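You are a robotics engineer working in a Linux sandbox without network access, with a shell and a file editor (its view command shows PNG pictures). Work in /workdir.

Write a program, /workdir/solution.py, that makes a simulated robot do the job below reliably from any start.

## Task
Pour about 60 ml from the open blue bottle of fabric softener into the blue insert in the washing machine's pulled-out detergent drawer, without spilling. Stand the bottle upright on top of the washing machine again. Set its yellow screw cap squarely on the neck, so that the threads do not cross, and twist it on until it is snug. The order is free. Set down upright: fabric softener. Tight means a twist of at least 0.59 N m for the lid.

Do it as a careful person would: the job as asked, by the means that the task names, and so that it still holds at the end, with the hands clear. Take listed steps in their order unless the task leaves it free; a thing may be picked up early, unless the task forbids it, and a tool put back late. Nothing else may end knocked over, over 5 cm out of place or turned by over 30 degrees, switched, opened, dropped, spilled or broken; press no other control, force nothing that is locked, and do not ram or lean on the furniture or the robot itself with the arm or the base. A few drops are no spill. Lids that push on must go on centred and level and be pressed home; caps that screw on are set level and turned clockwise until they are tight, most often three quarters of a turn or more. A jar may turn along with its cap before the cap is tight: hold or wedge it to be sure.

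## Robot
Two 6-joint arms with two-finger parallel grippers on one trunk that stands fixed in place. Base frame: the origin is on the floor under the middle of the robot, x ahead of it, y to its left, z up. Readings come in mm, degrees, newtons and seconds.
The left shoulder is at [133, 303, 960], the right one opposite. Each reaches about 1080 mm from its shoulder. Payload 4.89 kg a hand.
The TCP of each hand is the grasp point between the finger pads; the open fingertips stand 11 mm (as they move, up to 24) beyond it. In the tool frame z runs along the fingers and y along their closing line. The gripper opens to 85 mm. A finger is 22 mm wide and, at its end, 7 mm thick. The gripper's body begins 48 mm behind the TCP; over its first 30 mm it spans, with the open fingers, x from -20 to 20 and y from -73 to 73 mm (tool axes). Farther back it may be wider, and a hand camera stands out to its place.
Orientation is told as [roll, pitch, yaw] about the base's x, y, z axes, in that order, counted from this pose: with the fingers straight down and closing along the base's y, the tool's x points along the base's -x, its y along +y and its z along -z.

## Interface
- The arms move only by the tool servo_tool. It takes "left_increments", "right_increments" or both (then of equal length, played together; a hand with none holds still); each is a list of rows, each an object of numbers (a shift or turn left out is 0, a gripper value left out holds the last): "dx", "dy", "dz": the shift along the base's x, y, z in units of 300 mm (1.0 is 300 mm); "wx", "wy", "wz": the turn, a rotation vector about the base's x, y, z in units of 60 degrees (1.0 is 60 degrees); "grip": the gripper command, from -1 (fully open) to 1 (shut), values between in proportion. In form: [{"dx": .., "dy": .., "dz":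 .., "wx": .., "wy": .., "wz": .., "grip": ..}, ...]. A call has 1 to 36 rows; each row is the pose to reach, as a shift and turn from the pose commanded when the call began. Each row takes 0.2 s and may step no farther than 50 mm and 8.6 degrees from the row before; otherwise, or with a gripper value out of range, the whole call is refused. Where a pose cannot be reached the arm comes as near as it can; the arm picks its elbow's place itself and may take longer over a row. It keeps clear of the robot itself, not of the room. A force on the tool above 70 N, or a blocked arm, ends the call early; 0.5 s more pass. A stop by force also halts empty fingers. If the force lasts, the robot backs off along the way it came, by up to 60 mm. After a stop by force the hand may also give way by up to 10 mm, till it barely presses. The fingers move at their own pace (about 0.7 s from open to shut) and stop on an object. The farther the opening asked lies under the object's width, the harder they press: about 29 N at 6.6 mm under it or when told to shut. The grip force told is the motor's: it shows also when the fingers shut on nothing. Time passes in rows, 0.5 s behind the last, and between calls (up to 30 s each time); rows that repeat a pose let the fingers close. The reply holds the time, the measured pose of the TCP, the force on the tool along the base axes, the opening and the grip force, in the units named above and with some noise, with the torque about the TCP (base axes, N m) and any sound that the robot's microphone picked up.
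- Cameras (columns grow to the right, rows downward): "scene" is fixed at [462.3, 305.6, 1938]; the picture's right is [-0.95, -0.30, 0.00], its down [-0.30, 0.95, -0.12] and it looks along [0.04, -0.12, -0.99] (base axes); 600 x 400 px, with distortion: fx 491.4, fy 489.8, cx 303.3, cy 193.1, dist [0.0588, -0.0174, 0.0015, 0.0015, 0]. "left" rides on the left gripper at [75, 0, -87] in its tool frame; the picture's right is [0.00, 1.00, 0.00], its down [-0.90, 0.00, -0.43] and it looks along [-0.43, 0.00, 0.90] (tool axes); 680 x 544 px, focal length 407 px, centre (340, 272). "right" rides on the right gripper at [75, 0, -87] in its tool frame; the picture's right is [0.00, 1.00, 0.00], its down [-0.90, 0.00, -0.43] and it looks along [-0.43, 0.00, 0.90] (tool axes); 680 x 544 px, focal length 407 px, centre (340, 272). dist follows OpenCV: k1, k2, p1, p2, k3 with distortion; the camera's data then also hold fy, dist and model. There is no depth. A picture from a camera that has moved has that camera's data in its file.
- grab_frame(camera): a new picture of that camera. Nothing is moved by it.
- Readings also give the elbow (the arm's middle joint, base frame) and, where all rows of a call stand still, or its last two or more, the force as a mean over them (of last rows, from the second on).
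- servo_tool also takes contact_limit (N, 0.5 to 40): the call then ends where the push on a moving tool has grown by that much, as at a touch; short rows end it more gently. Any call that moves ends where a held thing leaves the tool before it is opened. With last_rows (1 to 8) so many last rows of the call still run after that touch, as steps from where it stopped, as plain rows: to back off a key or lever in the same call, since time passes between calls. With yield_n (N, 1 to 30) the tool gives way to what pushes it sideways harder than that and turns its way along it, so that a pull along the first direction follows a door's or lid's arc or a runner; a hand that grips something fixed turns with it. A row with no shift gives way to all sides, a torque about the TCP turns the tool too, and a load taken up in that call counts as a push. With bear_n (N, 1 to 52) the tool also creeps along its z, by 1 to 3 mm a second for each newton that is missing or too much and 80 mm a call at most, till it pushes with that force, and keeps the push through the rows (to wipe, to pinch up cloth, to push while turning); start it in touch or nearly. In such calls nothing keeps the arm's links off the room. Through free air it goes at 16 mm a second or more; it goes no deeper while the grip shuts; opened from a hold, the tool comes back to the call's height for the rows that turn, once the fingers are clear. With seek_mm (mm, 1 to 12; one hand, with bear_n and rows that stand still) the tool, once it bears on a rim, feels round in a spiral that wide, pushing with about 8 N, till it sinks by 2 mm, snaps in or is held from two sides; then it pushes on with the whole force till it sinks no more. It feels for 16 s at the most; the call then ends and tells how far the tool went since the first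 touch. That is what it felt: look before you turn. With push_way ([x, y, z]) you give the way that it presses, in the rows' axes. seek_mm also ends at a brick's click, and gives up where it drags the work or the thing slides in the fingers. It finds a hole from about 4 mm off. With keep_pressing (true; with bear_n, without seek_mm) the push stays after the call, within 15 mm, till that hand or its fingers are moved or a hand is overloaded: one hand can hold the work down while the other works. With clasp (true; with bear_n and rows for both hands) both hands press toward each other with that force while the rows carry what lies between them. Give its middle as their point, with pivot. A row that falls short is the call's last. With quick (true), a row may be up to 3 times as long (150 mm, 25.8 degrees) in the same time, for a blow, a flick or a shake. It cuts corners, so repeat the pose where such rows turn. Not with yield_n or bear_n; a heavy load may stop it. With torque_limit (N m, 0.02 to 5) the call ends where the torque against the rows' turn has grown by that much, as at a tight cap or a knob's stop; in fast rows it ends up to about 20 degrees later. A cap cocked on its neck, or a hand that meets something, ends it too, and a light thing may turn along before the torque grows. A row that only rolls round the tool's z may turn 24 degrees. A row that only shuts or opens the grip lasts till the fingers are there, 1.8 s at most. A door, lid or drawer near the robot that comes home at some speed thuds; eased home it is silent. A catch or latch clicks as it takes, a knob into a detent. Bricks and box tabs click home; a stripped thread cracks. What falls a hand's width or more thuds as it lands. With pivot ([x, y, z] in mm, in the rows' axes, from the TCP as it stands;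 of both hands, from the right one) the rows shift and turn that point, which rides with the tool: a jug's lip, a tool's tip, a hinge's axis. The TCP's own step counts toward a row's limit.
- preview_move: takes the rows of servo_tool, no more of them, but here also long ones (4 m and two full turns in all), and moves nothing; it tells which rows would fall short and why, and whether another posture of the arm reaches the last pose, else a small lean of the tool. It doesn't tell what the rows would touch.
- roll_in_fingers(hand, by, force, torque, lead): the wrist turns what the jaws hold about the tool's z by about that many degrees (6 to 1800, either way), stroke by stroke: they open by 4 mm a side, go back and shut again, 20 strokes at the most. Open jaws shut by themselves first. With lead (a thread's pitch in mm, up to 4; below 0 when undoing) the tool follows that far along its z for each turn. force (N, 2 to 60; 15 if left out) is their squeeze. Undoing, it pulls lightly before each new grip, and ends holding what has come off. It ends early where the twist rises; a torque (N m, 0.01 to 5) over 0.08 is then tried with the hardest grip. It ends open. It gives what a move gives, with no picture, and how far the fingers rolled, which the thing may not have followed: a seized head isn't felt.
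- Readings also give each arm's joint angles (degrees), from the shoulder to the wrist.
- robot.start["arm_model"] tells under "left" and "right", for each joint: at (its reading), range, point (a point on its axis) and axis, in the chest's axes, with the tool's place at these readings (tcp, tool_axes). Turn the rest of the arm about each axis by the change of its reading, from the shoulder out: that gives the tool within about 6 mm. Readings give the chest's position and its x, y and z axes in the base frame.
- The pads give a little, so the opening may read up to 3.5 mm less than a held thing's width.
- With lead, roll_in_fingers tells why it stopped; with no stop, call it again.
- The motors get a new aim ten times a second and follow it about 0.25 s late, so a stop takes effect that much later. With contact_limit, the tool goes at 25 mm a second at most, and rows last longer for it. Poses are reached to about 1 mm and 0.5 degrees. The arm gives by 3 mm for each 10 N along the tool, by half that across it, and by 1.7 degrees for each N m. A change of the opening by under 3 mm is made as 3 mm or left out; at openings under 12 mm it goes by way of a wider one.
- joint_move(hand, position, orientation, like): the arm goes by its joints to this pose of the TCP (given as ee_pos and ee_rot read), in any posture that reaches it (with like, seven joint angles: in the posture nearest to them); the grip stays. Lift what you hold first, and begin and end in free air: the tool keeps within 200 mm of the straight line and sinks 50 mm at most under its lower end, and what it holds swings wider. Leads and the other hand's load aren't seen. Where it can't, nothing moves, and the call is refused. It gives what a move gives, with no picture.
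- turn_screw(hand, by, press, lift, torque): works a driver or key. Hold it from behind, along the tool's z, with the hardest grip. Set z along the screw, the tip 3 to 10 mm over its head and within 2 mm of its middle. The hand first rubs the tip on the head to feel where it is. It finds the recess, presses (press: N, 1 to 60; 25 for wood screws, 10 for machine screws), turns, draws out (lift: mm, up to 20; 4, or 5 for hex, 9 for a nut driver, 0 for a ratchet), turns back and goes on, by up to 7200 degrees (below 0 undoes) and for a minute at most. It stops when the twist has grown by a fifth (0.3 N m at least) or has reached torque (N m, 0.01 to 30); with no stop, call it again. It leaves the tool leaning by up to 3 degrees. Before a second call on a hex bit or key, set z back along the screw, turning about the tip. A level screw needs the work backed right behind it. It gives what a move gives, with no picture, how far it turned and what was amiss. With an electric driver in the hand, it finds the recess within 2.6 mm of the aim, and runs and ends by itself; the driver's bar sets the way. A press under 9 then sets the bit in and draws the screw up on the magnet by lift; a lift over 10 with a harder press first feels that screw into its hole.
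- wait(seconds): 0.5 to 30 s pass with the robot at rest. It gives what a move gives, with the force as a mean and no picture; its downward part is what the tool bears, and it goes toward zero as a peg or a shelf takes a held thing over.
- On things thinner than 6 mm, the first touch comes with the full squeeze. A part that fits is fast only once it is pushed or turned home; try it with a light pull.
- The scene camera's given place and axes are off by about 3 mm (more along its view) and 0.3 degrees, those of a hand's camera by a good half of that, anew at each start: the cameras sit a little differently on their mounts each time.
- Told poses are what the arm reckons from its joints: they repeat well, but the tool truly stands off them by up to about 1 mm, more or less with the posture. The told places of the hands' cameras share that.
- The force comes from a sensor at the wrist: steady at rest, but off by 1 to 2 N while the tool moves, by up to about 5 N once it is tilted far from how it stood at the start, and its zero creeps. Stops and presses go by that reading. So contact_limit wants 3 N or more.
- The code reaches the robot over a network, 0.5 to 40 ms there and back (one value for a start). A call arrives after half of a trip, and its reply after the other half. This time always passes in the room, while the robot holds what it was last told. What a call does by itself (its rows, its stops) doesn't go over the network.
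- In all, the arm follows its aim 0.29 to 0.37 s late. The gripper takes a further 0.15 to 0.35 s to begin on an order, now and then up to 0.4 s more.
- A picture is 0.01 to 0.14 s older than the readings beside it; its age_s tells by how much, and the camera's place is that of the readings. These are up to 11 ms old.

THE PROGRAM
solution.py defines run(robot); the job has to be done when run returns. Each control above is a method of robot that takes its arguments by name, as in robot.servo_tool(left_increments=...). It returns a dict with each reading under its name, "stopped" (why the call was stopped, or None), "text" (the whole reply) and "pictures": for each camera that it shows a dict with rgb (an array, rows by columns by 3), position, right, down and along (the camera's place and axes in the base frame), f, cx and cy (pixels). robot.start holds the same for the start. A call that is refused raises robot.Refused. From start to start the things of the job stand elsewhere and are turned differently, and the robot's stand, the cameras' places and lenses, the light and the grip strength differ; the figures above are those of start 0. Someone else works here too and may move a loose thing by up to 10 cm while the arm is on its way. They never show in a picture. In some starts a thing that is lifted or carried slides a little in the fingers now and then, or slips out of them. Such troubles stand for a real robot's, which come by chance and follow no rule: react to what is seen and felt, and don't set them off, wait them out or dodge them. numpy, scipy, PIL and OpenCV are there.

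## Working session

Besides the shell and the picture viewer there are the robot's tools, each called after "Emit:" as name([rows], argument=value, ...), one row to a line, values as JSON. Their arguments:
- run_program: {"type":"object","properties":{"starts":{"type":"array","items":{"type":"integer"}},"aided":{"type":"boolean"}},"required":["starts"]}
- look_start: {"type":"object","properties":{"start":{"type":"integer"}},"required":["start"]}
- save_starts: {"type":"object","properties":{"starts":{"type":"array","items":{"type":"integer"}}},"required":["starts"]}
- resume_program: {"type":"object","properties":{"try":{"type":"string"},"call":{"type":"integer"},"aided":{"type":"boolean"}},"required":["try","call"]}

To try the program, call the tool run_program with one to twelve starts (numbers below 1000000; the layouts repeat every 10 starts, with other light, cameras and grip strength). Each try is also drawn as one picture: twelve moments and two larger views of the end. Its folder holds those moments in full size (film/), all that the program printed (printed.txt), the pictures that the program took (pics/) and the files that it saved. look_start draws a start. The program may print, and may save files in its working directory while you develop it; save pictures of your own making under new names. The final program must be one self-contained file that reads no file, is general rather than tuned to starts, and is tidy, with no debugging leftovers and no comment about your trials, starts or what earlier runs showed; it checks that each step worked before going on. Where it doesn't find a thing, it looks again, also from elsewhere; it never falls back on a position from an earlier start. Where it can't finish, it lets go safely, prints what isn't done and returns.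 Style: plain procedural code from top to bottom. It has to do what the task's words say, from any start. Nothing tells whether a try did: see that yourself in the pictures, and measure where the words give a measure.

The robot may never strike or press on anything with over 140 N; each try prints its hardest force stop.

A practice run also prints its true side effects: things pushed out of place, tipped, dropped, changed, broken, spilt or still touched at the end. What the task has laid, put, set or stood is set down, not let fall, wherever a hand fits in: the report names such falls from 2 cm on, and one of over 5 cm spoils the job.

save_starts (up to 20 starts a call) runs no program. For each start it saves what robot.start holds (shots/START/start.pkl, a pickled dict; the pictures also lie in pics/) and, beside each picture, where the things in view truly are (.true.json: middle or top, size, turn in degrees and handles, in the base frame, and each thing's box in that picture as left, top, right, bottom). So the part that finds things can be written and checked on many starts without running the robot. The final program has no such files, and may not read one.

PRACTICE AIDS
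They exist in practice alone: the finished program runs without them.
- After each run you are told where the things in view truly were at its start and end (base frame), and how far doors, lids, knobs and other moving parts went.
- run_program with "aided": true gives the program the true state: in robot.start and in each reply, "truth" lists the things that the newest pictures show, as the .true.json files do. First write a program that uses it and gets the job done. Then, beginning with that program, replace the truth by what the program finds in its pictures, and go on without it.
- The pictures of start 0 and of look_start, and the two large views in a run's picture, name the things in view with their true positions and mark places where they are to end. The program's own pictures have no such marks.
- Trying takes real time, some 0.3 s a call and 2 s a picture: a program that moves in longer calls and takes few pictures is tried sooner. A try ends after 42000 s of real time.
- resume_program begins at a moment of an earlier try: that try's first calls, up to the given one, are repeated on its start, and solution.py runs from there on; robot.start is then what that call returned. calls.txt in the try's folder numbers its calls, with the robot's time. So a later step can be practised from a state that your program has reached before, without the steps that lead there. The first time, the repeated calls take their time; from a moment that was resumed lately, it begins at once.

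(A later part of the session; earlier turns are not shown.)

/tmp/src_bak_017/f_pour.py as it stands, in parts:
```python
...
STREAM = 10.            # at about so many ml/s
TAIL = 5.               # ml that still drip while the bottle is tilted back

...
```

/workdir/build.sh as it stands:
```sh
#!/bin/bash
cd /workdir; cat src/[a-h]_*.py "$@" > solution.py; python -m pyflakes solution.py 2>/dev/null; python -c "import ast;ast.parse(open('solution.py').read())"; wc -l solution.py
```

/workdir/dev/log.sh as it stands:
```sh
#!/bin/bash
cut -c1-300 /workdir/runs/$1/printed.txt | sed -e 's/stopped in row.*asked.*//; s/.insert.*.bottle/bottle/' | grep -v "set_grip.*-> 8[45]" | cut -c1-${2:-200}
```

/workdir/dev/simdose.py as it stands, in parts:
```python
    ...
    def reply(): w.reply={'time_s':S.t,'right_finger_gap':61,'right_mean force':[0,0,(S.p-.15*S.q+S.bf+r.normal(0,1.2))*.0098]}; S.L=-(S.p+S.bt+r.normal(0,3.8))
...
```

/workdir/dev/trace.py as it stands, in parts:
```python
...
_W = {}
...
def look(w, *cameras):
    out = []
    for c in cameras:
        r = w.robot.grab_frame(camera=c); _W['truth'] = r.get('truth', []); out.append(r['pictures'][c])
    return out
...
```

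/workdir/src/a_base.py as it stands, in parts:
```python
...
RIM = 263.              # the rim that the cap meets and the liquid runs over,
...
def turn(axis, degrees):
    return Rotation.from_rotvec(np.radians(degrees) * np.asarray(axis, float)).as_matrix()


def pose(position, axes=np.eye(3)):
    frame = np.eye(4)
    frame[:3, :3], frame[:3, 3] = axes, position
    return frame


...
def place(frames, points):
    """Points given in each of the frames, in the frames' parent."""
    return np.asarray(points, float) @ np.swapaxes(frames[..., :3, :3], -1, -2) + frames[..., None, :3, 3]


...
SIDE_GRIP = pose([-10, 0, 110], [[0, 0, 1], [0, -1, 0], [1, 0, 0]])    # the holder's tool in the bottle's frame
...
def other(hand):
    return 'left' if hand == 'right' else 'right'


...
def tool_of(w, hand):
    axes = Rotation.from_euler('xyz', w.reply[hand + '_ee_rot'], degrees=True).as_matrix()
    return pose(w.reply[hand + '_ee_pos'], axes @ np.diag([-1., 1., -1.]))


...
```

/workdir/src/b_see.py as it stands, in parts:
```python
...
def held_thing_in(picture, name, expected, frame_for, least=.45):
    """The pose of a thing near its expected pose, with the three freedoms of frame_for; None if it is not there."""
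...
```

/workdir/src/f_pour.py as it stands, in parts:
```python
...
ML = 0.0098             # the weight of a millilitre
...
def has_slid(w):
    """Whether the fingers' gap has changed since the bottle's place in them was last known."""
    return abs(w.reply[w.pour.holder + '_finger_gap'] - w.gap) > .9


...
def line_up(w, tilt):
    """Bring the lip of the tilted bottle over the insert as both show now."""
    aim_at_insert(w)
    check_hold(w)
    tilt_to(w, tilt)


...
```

Emit:
run_program(starts=[42,40,41])

```text
start 42: the program ran to its end; ended at 294 s after 143 calls; force stops 0; side effects: none; picture: runs/034_start42/film.png
truly, at the start (base frame, mm): fabric softener middle [497.0, 192.0, 981.0], turned -97.0 degrees; detergent insert middle [455.0, 15.0, 766.0], turned 40.0 degrees; washing machine top top [640.0, 310.0, 850.0], turned -90.0 degrees
truly, at the end (base frame, mm): fabric softener middle [512.0, 190.0, 981.0], turned -49.0 degrees; detergent insert middle [455.0, 15.0, 766.0], turned 40.0 degrees; washing machine top top [640.0, 310.0, 850.0], turned -90.0 degrees; lid middle [512.0, 190.0, 1099.0], turned -18.0 degrees; washing machine programme dial middle [633.0, 68.0, 779.0], turned to 0.0 degrees (shut 0.0, open 300.0); gall soap bottle middle [790.0, 309.0, 938.0], turned -90.0 degrees; washing machine detergent drawer middle [454.0, -33.0, 763.0], slid to 170.0 (shut 0.0, open 170.0); washing machine start key middle [828.0, 77.0, 775.0], slid to -0.0 (shut 0.0, open 2.0); gall soap bottle cap middle [790.0, 309.0, 1019.0], turned -90.0 degrees; washing machine power key middle [883.0, 77.0, 775.0], slid to -0.0 (shut 0.0, open 2.0)
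truly, parts that move: washing machine programme dial turns from 0 (shut) to 300 (open) degrees: 0 at the start, 0 to 0 on the way, 0 at the end; washing machine detergent drawer slides from 0 (shut) to 170 (open) mm: 170 at the start, 170 to 170 on the way, 170 at the end; washing machine start key slides from 0 (shut) to 2 (open) mm: -0 at the start, -0 to -0 on the way, -0 at the end; washing machine power key slides from 0 (shut) to 2 (open) mm: -0 at the start, -0 to -0 on the way, -0 at the end; tumble dryer programme dial turns from 0 (shut) to 210 (open) degrees: 0 at the start, 0 to 0 on the way, 0 at the end; washing machine door turns from 0 (shut) to 125 (open) degrees: 0 at the start, 0 to 0 on the way, 0 at the end
still tilt 90.87 F 11.2 W 447.7
 108.0 follow_stream  -> 0.000 tilt 90.87 poured 14.2
 109.3 pour_once  -> 0.000 asked 91.12 poured 21.2 real 95572
 132.3 weigh  -> 450.386 tilt 69.1 tare 48 gap 61.2
 136.9   still tilt 92.07 F 5.1 W 432.0
 136.9 follow_stream  -> 18.359 tilt 92.07 poured 39.4
 138.6 pour_once  -> 18.359 asked 92.42 poured 60.0 real 95901
 161.7 weigh  -> 418.034 tilt 68.9 tare 48 gap 61.2
 161.7 pour_into_insert  -> None 
 183.1 carry_bottle  -> True 
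 187.1   servo right {'contact_limit': 4} p [519.0, 182.9, 960.6] F [0.3, -0.1, 0.5] gap 60.8 | stopped in row 18 (right hand): the force on the tool changed by as much as was asked; the commanded pose now 
 188.4 set_grip ['right'] -> 85.100 
 188.4 stand_bottle  -> None 
 191.5 set_grip ['right'] -> 61.200 39.1
 201.3 has_stayed ['left', 'cap'] -> True <[797.3 218.8 868. ] yaw 0> share 0.81 
 204.7 has_stayed ['left', 'cap'] -> True <[797.7 218.7 868. ] yaw 0> share 0.78 
 210.3 set_grip ['left'] -> 49.200 39.0
 215.9   servo left {'contact_limit': 4} p [822.0, 193.7, 878.3] F [0.3, 0.1, 1.7] gap 49.2 | stopped in row 16 (left hand): the force on the tool changed by as much as was asked; the commanded pose now l
 217.4 set_grip ['left'] -> 85.100 
 219.7 move_over_top ['cap'] -> True 
 223.0 has_stayed ['left', 'cap'] -> True <[822.6 199.  868. ] yaw 0> share 0.53 
 224.8 has_stayed ['left', 'cap'] -> True <[823.5 198.8 868. ] yaw 0> share 0.69 
 230.2 set_grip ['left'] -> 49.600 38.4
 232.5 cap_in_hand  -> <[823.5 200.4 988.4] yaw -0> share 0.91 
 232.5 take_cap  -> <[823.5 200.4 988.4] yaw -0> 
 236.8 cap_in_hand  -> <[ 547.3  178.4 1166.8] yaw -15> share 0.97 
 244.8   servo left {'bear_n': 8} p [509.9, 188.0, 1141.0] F [0.08, 0.28, 6.28] gap 49.6 | 
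 244.8 cap_in_hand  -> <[ 510.1  188.6 1127.6] yaw -15> share 0.97 
 248.5   servo left {'bear_n': 8, 'seek_mm': 4} p [511.0, 187.9, 1111.8] F [0.84, -0.34, 2.37] gap 49.6 | the left tool went since the first touch: [1.0, 0.0, -29.3] / stopped in row 16 (left hand): it sank and bears again, or is held from two sides; the commanded pose is now t
 248.5 cap_in_hand  -> <[ 511.5  189.1 1098.3] yaw -15> share 1.00 
 248.5 seat_cap  -> True mouth [ 510.2  188.6 1087. ]
 281.6 set_grip ['left'] -> 48.800 39.5
 286.7 tighten_cap  -> True ([-0.12, -0.14, 0.76], [-0.1, -0.19, -0.69], [513.6, 188.2, 1110.8])
 288.2 set_grip ['left'] -> 85.100 
 291.8 set_grip ['right'] -> 85.100 
Done: about 53 ml poured, and the bottle stands closed on the machine.

start 40: the program ran to its end; ended at 300 s after 155 calls; force stops 0; side effects: none; picture: runs/034_start40/film.png
truly, at the start (base frame, mm): fabric softener middle [456.0, 386.0, 981.0], turned -44.0 degrees; detergent insert middle [467.0, 19.0, 766.0], turned -173.0 degrees; washing machine top top [640.0, 310.0, 850.0], turned -90.0 degrees
truly, at the end (base frame, mm): fabric softener middle [599.0, 281.0, 981.0], turned 26.0 degrees; detergent insert middle [467.0, 19.0, 766.0], turned -173.0 degrees; lid middle [599.0, 281.0, 1099.0], turned 7.0 degrees; washing machine programme dial middle [633.0, 68.0, 779.0], turned to 0.0 degrees (shut 0.0, open 300.0); gall soap bottle cap middle [727.0, 410.0, 1019.0], turned -90.0 degrees; washing machine detergent drawer middle [454.0, -33.0, 763.0], slid to 170.0 (shut 0.0, open 170.0); gall soap bottle middle [727.0, 410.0, 938.0], turned -90.0 degrees
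truly, parts that move: washing machine detergent drawer slides from 0 (shut) to 170 (open) mm: 170 at the start, 170 to 170 on the way, 170 at the end; washing machine programme dial turns from 0 (shut) to 300 (open) degrees: 0 at the start, 0 to 0 on the way, 0 at the end; washing machine start key slides from 0 (shut) to 2 (open) mm: -0 at the start, -0 to -0 on the way, -0 at the end; washing machine power key slides from 0 (shut) to 2 (open) mm: -0 at the start, -0 to -0 on the way, -0 at the end; washing machine door turns from 0 (shut) to 125 (open) degrees: 0 at the start, 0 to 0 on the way, 0 at the end; tumble dryer programme dial turns from 0 (shut) to 210 (open) degrees: 0 at the start, 0 to 0 on the way, 0 at the end
, 0.9] gap 42.3 | stopped in row 3 (left hand): the force on the tool changed by as much as was asked; the commanded pose now li
  30.5 set_grip ['left'] -> 85.200 
  32.8 move_over_top ['bottle'] -> True 
  37.3 has_stayed ['left', 'bottle'] -> True <[482.4 350.6 850. ] yaw 46> share 0.84 
  47.8 has_stayed ['left', 'bottle'] -> True <[482.6 350.7 850. ] yaw 46> share 0.84 
  49.7 has_stayed ['left', 'bottle'] -> True <[482.4 350.6 850. ] yaw 46> share 0.84 
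  53.9 set_grip ['right'] -> 61.200 38.6
  53.9 take_bottle  -> None 
  78.3 carry_bottle  -> True 
  86.0 weigh  -> 538.149 tilt 0.1 tare 62 gap 61.2
  92.0 aim_at_insert  -> None <[463.7  21.7 741. ] yaw 7> share 0.62
  92.0 check_hold  -> None share 0.84 lip error [1.2 0.7 3.8]
 113.4 weigh  -> 540.679 tilt 68.1 tare 62 gap 61.2
 117.7   still tilt 89.98 F -839.8 W 501.8
 117.7 follow_stream  -> 38.858 tilt 89.98 poured 38.9
 119.0 pour_once  -> 38.858 asked 89.95 poured 60.0 real 95578
 141.4 weigh  -> 499.863 tilt 68.1 tare 62 gap 61.2
 145.9 pour_once  -> 16.000 asked 89.35 poured 60.0 real 95825
 168.3 weigh  -> 496.326 tilt 67.8 tare 62 gap 61.2
 172.8 pour_once  -> 16.000 asked 90.65 poured 60.0 real 96071
 195.2 weigh  -> 485.478 tilt 68.1 tare 62 gap 61.2
 195.2 pour_into_insert  -> None 
 221.9 carry_bottle  -> True 
 226.3   servo right {'contact_limit': 4} p [591.4, 274.7, 956.6] F [4.5, -5.3, -5.8] gap 60.4 | stopped in row 20 (right hand): the force on the tool changed by as much as was asked; the commanded pose now 
 227.6 set_grip ['right'] -> 84.800 
 227.6 stand_bottle  -> None 
 230.5 set_grip ['right'] -> 61.200 38.8
 234.0 has_stayed ['left', 'cap'] -> True <[801.2 221.6 868. ] yaw 0> share 0.69 
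 235.7 has_stayed ['left', 'cap'] -> True <[800.6 221.6 868. ] yaw 0> share 0.62 
 241.0 set_grip ['left'] -> 49.600 38.3
 243.2 cap_in_hand  -> <[799.3 223.5 995.4] yaw -1> share 1.00 
 243.2 take_cap  -> <[799.3 223.5 995.4] yaw -1> 
 246.6 cap_in_hand  -> <[ 631.6  280.1 1166.1] yaw -0> share 1.00 
 254.2   servo left {'bear_n': 8} p [600.8, 280.5, 1111.4] F [-0.47, 0.13, 2.91] gap 49.6 | 
 254.2 cap_in_hand  -> <[ 599.2  282.3 1103.6] yaw -1> share 1.00 
 254.2 seat_cap  -> True mouth [ 599.5  282.5 1087. ]
 285.0 set_grip ['left'] -> 49.600 39.2
 292.5 tighten_cap  -> True ([-0.05, -0.03, 0.73], [0.08, -0.35, 0.15], [599.9, 280.2, 1109.1])
 294.0 set_grip ['left'] -> 85.200 
 298.1 set_grip ['right'] -> 85.200 
Done: about 55 ml poured, and the bottle stands closed on the machine.

start 41: the program ran to its end; ended at 267 s after 131 calls; force stops 0; side effects: none; picture: runs/034_start41/film.png
truly, at the start (base frame, mm): fabric softener middle [568.0, 220.0, 981.0], turned -100.0 degrees; detergent insert middle [454.0, -8.0, 766.0], turned 0.0 degrees; washing machine top top [640.0, 310.0, 850.0], turned -90.0 degrees; gall soap bottle cap middle [672.0, 410.0, 1019.0], turned -90.0 degrees
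truly, at the end (base frame, mm): fabric softener middle [547.0, 297.0, 981.0], turned -131.0 degrees; detergent insert middle [454.0, -8.0, 766.0], turned 0.0 degrees; washing machine top top [640.0, 310.0, 850.0], turned -90.0 degrees; lid middle [547.0, 297.0, 1099.0], turned -130.0 degrees; gall soap bottle cap middle [672.0, 410.0, 1019.0], turned -90.0 degrees; washing machine programme dial middle [633.0, 69.0, 779.0], turned to 0.0 degrees (shut 0.0, open 300.0); gall soap bottle middle [672.0, 410.0, 938.0], turned -90.0 degrees; washing machine detergent drawer middle [454.0, -33.0, 763.0], slid to 170.0 (shut 0.0, open 170.0); washing machine start key middle [828.0, 77.0, 775.0], slid to -0.0 (shut 0.0, open 2.0)
truly, parts that move: washing machine detergent drawer slides from 0 (shut) to 170 (open) mm: 170 at the start, 170 to 170 on the way, 170 at the end; washing machine programme dial turns from 0 (shut) to 300 (open) degrees: 0 at the start, 0 to 0 on the way, 0 at the end; washing machine start key slides from 0 (shut) to 2 (open) mm: -0 at the start, -0 to -0 on the way, -0 at the end; washing machine power key slides from 0 (shut) to 2 (open) mm: -0 at the start, -0 to -0 on the way, -0 at the end; washing machine door turns from 0 (shut) to 125 (open) degrees: 0 at the start, 0 to 0 on the way, 0 at the end; tumble dryer programme dial turns from 0 (shut) to 210 (open) degrees: 0 at the start, 0 to 0 on the way, 0 at the end
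tilt 69.8 tare -1 gap 61.2
  80.7   still tilt 91.98 F -222.4 W 383.9
  81.5   still tilt 91.88 F -215.3 W 379.4
  82.4   still tilt 91.88 F -205.1 W 374.5
  83.2   still tilt 91.88 F -205.1 W 374.0
  83.2 follow_stream  -> 0.000 tilt 91.88 poured 34.0
  84.4 pour_once  -> 0.000 asked 91.84 poured 41.0 real 95521
 106.4 weigh  -> 376.890 tilt 70.1 tare -1 gap 61.2
 111.8 pour_once  -> 16.000 asked 93.14 poured 60.0 real 95812
 133.8 weigh  -> 349.402 tilt 70.1 tare -1 gap 61.2
 133.8 pour_into_insert  -> None 
 162.6 carry_bottle  -> True 
 167.9   servo right {'contact_limit': 4} p [542.9, 295.1, 951.5] F [-2.3, -1.1, -0.2] gap 58.9 | stopped in row 24 (right hand): the force on the tool changed by as much as was asked; the commanded pose now 
 169.1   servo right {'contact_limit': 4} p [543.0, 295.2, 951.4] F [-2.5, -1.0, 0.0] gap 58.9 | stopped in row 3 (right hand): the force on the tool changed by as much as was asked; the commanded pose now l
 170.2   servo right {'contact_limit': 4} p [543.2, 295.3, 951.3] F [-2.7, -1.6, 2.0] gap 58.9 | stopped in row 3 (right hand): the force on the tool changed by as much as was asked; the commanded pose now l
 171.7 set_grip ['right'] -> 85.100 
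 171.7 stand_bottle  -> None 
 174.8 set_grip ['right'] -> 61.200 27.3
 178.4 has_stayed ['left', 'cap'] -> True <[801.6 221.8 868. ] yaw 0> share 0.66 
 180.1 has_stayed ['left', 'cap'] -> True <[801. 222. 868.] yaw 0> share 0.72 
 185.0 set_grip ['left'] -> 49.800 28.2
 187.3 cap_in_hand  -> <[801.7 223.5 991.3] yaw -0> share 1.00 
 187.3 take_cap  -> <[801.7 223.5 991.3] yaw -0> 
 191.1 cap_in_hand  -> <[ 582.4  300.8 1165.3] yaw -1> share 1.00 
 198.7   servo left {'bear_n': 8} p [548.5, 302.2, 1141.0] F [-0.89, 0.19, 6.56] gap 49.8 | 
 198.7 cap_in_hand  -> <[ 548.3  303.8 1129.3] yaw -0> share 1.00 
 207.5   servo left {'bear_n': 8, 'seek_mm': 4} p [550.5, 304.6, 1113.0] F [-0.96, 0.34, 6.45] gap 49.8 | the left tool went since the first touch: [1.9, 2.4, -28.2] / stopped in row 18 (left hand): it sank and bears again, or is held from two sides; the commanded pose is now t
 207.5 cap_in_hand  -> <[ 549.9  305.4 1100.8] yaw 0> share 1.00 
 207.5 seat_cap  -> True mouth [ 549.   304.2 1087. ]
 250.6 set_grip ['left'] -> 49.800 27.0
 259.2 tighten_cap  -> True ([0.18, -0.18, 0.75], [-0.21, 0.14, -0.83], [549.4, 307.9, 1113.9])
 260.6 set_grip ['left'] -> 85.100 
 264.5 set_grip ['right'] -> 85.100 
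Done: about 56 ml poured, and the bottle stands closed on the machine.
```

```bash
cd /workdir; for s in 42 40 41; do echo "== $s"; dev/log.sh 034_start$s 150 | sed -n '1,/pour_into_insert/p'; ls runs/034_start$s/pics | grep png | tr '\n' ' '; echo; done
```

```text
== 42
   0.0 survey  -> None {bottle': '<[490.2 187.5 850. ] yaw 88>', 'cap': '<[788.9 220.6 868. ] yaw 0>', 'soap': '<[784.6 310.6 850. ] yaw -4>'}
   0.0 choose_pour  -> right yaw 152 side -1 wrist 1 aim [453.8  10.4] lip 884 
  11.5 has_stayed ['left', 'bottle'] -> True <[494.  193.1 850. ] yaw 82> share 0.81 
  14.3 has_stayed ['left', 'bottle'] -> True <[493.9 193.2 850. ] yaw 82> share 0.81 
  19.6 set_grip ['left'] -> 42.000 39.0
  28.7   servo left {'contact_limit': 4} p [513.3, 187.3, 1104.5] F [0.5, 0.0, -2.6] gap 42.0 | 
  32.7 move_over_top ['bottle'] -> True 
  35.8 has_stayed ['left', 'bottle'] -> True <[510.9 188.  850. ] yaw -43> share 0.84 
  40.8 has_stayed ['left', 'bottle'] -> True <[511. 188. 850.] yaw -43> share 0.81 
  42.7 has_stayed ['left', 'bottle'] -> True <[511.2 187.9 850. ] yaw -43> share 0.81 
  47.2 set_grip ['right'] -> 61.200 38.4
  47.2 take_bottle  -> None 
  62.8 carry_bottle  -> True 
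  72.7 weigh  -> 477.170 tilt 0.2 tare 48 gap 61.2
  79.0 aim_at_insert  -> None <[462.7  11.8 741. ] yaw 34> share 0.31
  79.0 check_hold  -> None share 0.84 lip error [-0.7  0.1  1.7]
 100.9 weigh  -> 471.408 tilt 69.4 tare 48 gap 61.2
 105.3   still tilt 90.87 F 3.1 W 469.9
 106.2   still tilt 90.87 F 8.2 W 459.6
 107.1   still tilt 90.87 F 14.3 W 459.6
 108.0   still tilt 90.87 F 11.2 W 447.7
 108.0 follow_stream  -> 0.000 tilt 90.87 poured 14.2
 109.3 pour_once  -> 0.000 asked 91.12 poured 21.2 real 95572
 132.3 weigh  -> 450.386 tilt 69.1 tare 48 gap 61.2
 136.9   still tilt 92.07 F 5.1 W 432.0
 136.9 follow_stream  -> 18.359 tilt 92.07 poured 39.4
 138.6 pour_once  -> 18.359 asked 92.42 poured 60.0 real 95901
 161.7 weigh  -> 418.034 tilt 68.9 tare 48 gap 61.2
 161.7 pour_into_insert  -> None 
000_left.png 000_right.png 000_scene.png 003_left.png 006_left.png 018_left.png 020_left.png 023_left.png 045_left.png 046_left.png 112_left.png 133_left.png 136_left.png 146_left.png 148_left.png 152_left.png 155_left.png 159_left.png 161_left.png 174_left.png 
== 40
   0.0 survey  -> None {bottle': '<[452.2 386.9 850. ] yaw 137>', 'cap': '<[793.6 221.5 868. ] yaw 0>', 'soap': '<[728.2 410.8 850. ] yaw -4>'}
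   0.0 choose_pour  -> right yaw 30 side 1 wrist -1 aim [469.9  18.9] lip 868 
   6.5 has_stayed ['left', 'bottle'] -> True <[455.2 387.6 850. ] yaw 135> share 0.84 
   9.3 has_stayed ['left', 'bottle'] -> True <[455.8 388.  850. ] yaw -45> share 0.88 
  14.3 set_grip ['left'] -> 42.300 39.0
  25.6   servo left {'contact_limit': 4} p [478.0, 350.2, 1120.6] F [0.6, 0.5, 0.7] gap 42.3 | 
  26.8   servo left {'contact_limit': 4} p [478.3, 350.4, 1120.5] F [0.5, 0.3, 0.6] gap 42.3 | 
  28.0   servo left {'contact_limit': 4} p [478.3, 350.7, 1120.5] F [0.6, 0.5, 0.9] gap 42.3 | 
  32.8 move_over_top ['bottle'] -> True 
  37.3 has_stayed ['left', 'bottle'] -> True <[482.4 350.6 850. ] yaw 46> share 0.84 
  47.8 has_stayed ['left', 'bottle'] -> True <[482.6 350.7 850. ] yaw 46> share 0.84 
  49.7 has_stayed ['left', 'bottle'] -> True <[482.4 350.6 850. ] yaw 46> share 0.84 
  53.9 set_grip ['right'] -> 61.200 38.6
  53.9 take_bottle  -> None 
  78.3 carry_bottle  -> True 
  86.0 weigh  -> 538.149 tilt 0.1 tare 62 gap 61.2
  92.0 aim_at_insert  -> None <[463.7  21.7 741. ] yaw 7> share 0.62
  92.0 check_hold  -> None share 0.84 lip error [1.2 0.7 3.8]
 113.4 weigh  -> 540.679 tilt 68.1 tare 62 gap 61.2
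 117.7   still tilt 89.98 F -839.8 W 501.8
 117.7 follow_stream  -> 38.858 tilt 89.98 poured 38.9
 119.0 pour_once  -> 38.858 asked 89.95 poured 60.0 real 95578
 141.4 weigh  -> 499.863 tilt 68.1 tare 62 gap 61.2
 145.9 pour_once  -> 16.000 asked 89.35 poured 60.0 real 95825
 168.3 weigh  -> 496.326 tilt 67.8 tare 62 gap 61.2
 172.8 pour_once  -> 16.000 asked 90.65 poured 60.0 real 96071
 195.2 weigh  -> 485.478 tilt 68.1 tare 62 gap 61.2
 195.2 pour_into_insert  -> None 
000_left.png 000_right.png 000_scene.png 003_left.png 006_left.png 021_left.png 026_left.png 029_left.png 057_left.png 058_left.png 137_left.png 159_left.png 161_left.png 166_left.png 168_left.png 173_left.png 188_left.png 
== 41
   0.0 survey  -> None {bottle': '<[560.3 219.6 850. ] yaw 80>', 'cap': '<[788.9 220.3 868. ] yaw 0>', 'soap': '<[674.  412.5 850. ] yaw 8>'}
   0.0 choose_pour  -> right yaw 45 side 1 wrist -1 aim [436.   -7.9] lip 868 
   7.2 has_stayed ['left', 'bottle'] -> True <[568.7 221.2 850. ] yaw 80> share 0.78 
  16.4 has_stayed ['left', 'bottle'] -> True <[568.8 221.5 850. ] yaw 80> share 0.78 
  18.3 has_stayed ['left', 'bottle'] -> True <[568.7 221.4 850. ] yaw 80> share 0.78 
  22.6 set_grip ['right'] -> 61.200 27.5
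  22.6 take_bottle  -> None 
  42.4 carry_bottle  -> True 
  49.4 weigh  -> 399.287 tilt 0.5 tare -1 gap 60.8
  55.6 aim_at_insert  -> None <[453.9  -6.7 741. ] yaw 90> share 0.75
  55.6 check_hold  -> None share 0.69 lip error [-3.9  0.5  1.9]
  76.5 weigh  -> 405.081 tilt 69.8 tare -1 gap 61.2
  80.7   still tilt 91.98 F -222.4 W 383.9
  81.5   still tilt 91.88 F -215.3 W 379.4
  82.4   still tilt 91.88 F -205.1 W 374.5
  83.2   still tilt 91.88 F -205.1 W 374.0
  83.2 follow_stream  -> 0.000 tilt 91.88 poured 34.0
  84.4 pour_once  -> 0.000 asked 91.84 poured 41.0 real 95521
 106.4 weigh  -> 376.890 tilt 70.1 tare -1 gap 61.2
 111.8 pour_once  -> 16.000 asked 93.14 poured 60.0 real 95812
 133.8 weigh  -> 349.402 tilt 70.1 tare -1 gap 61.2
 133.8 pour_into_insert  -> None 
000_left.png 000_right.png 000_scene.png 003_left.png 008_left.png 010_left.png 035_left.png 036_left.png 101_left.png 128_left.png 130_left.png 134_left.png 137_left.png 141_left.png 144_left.png 160_left.png 
```

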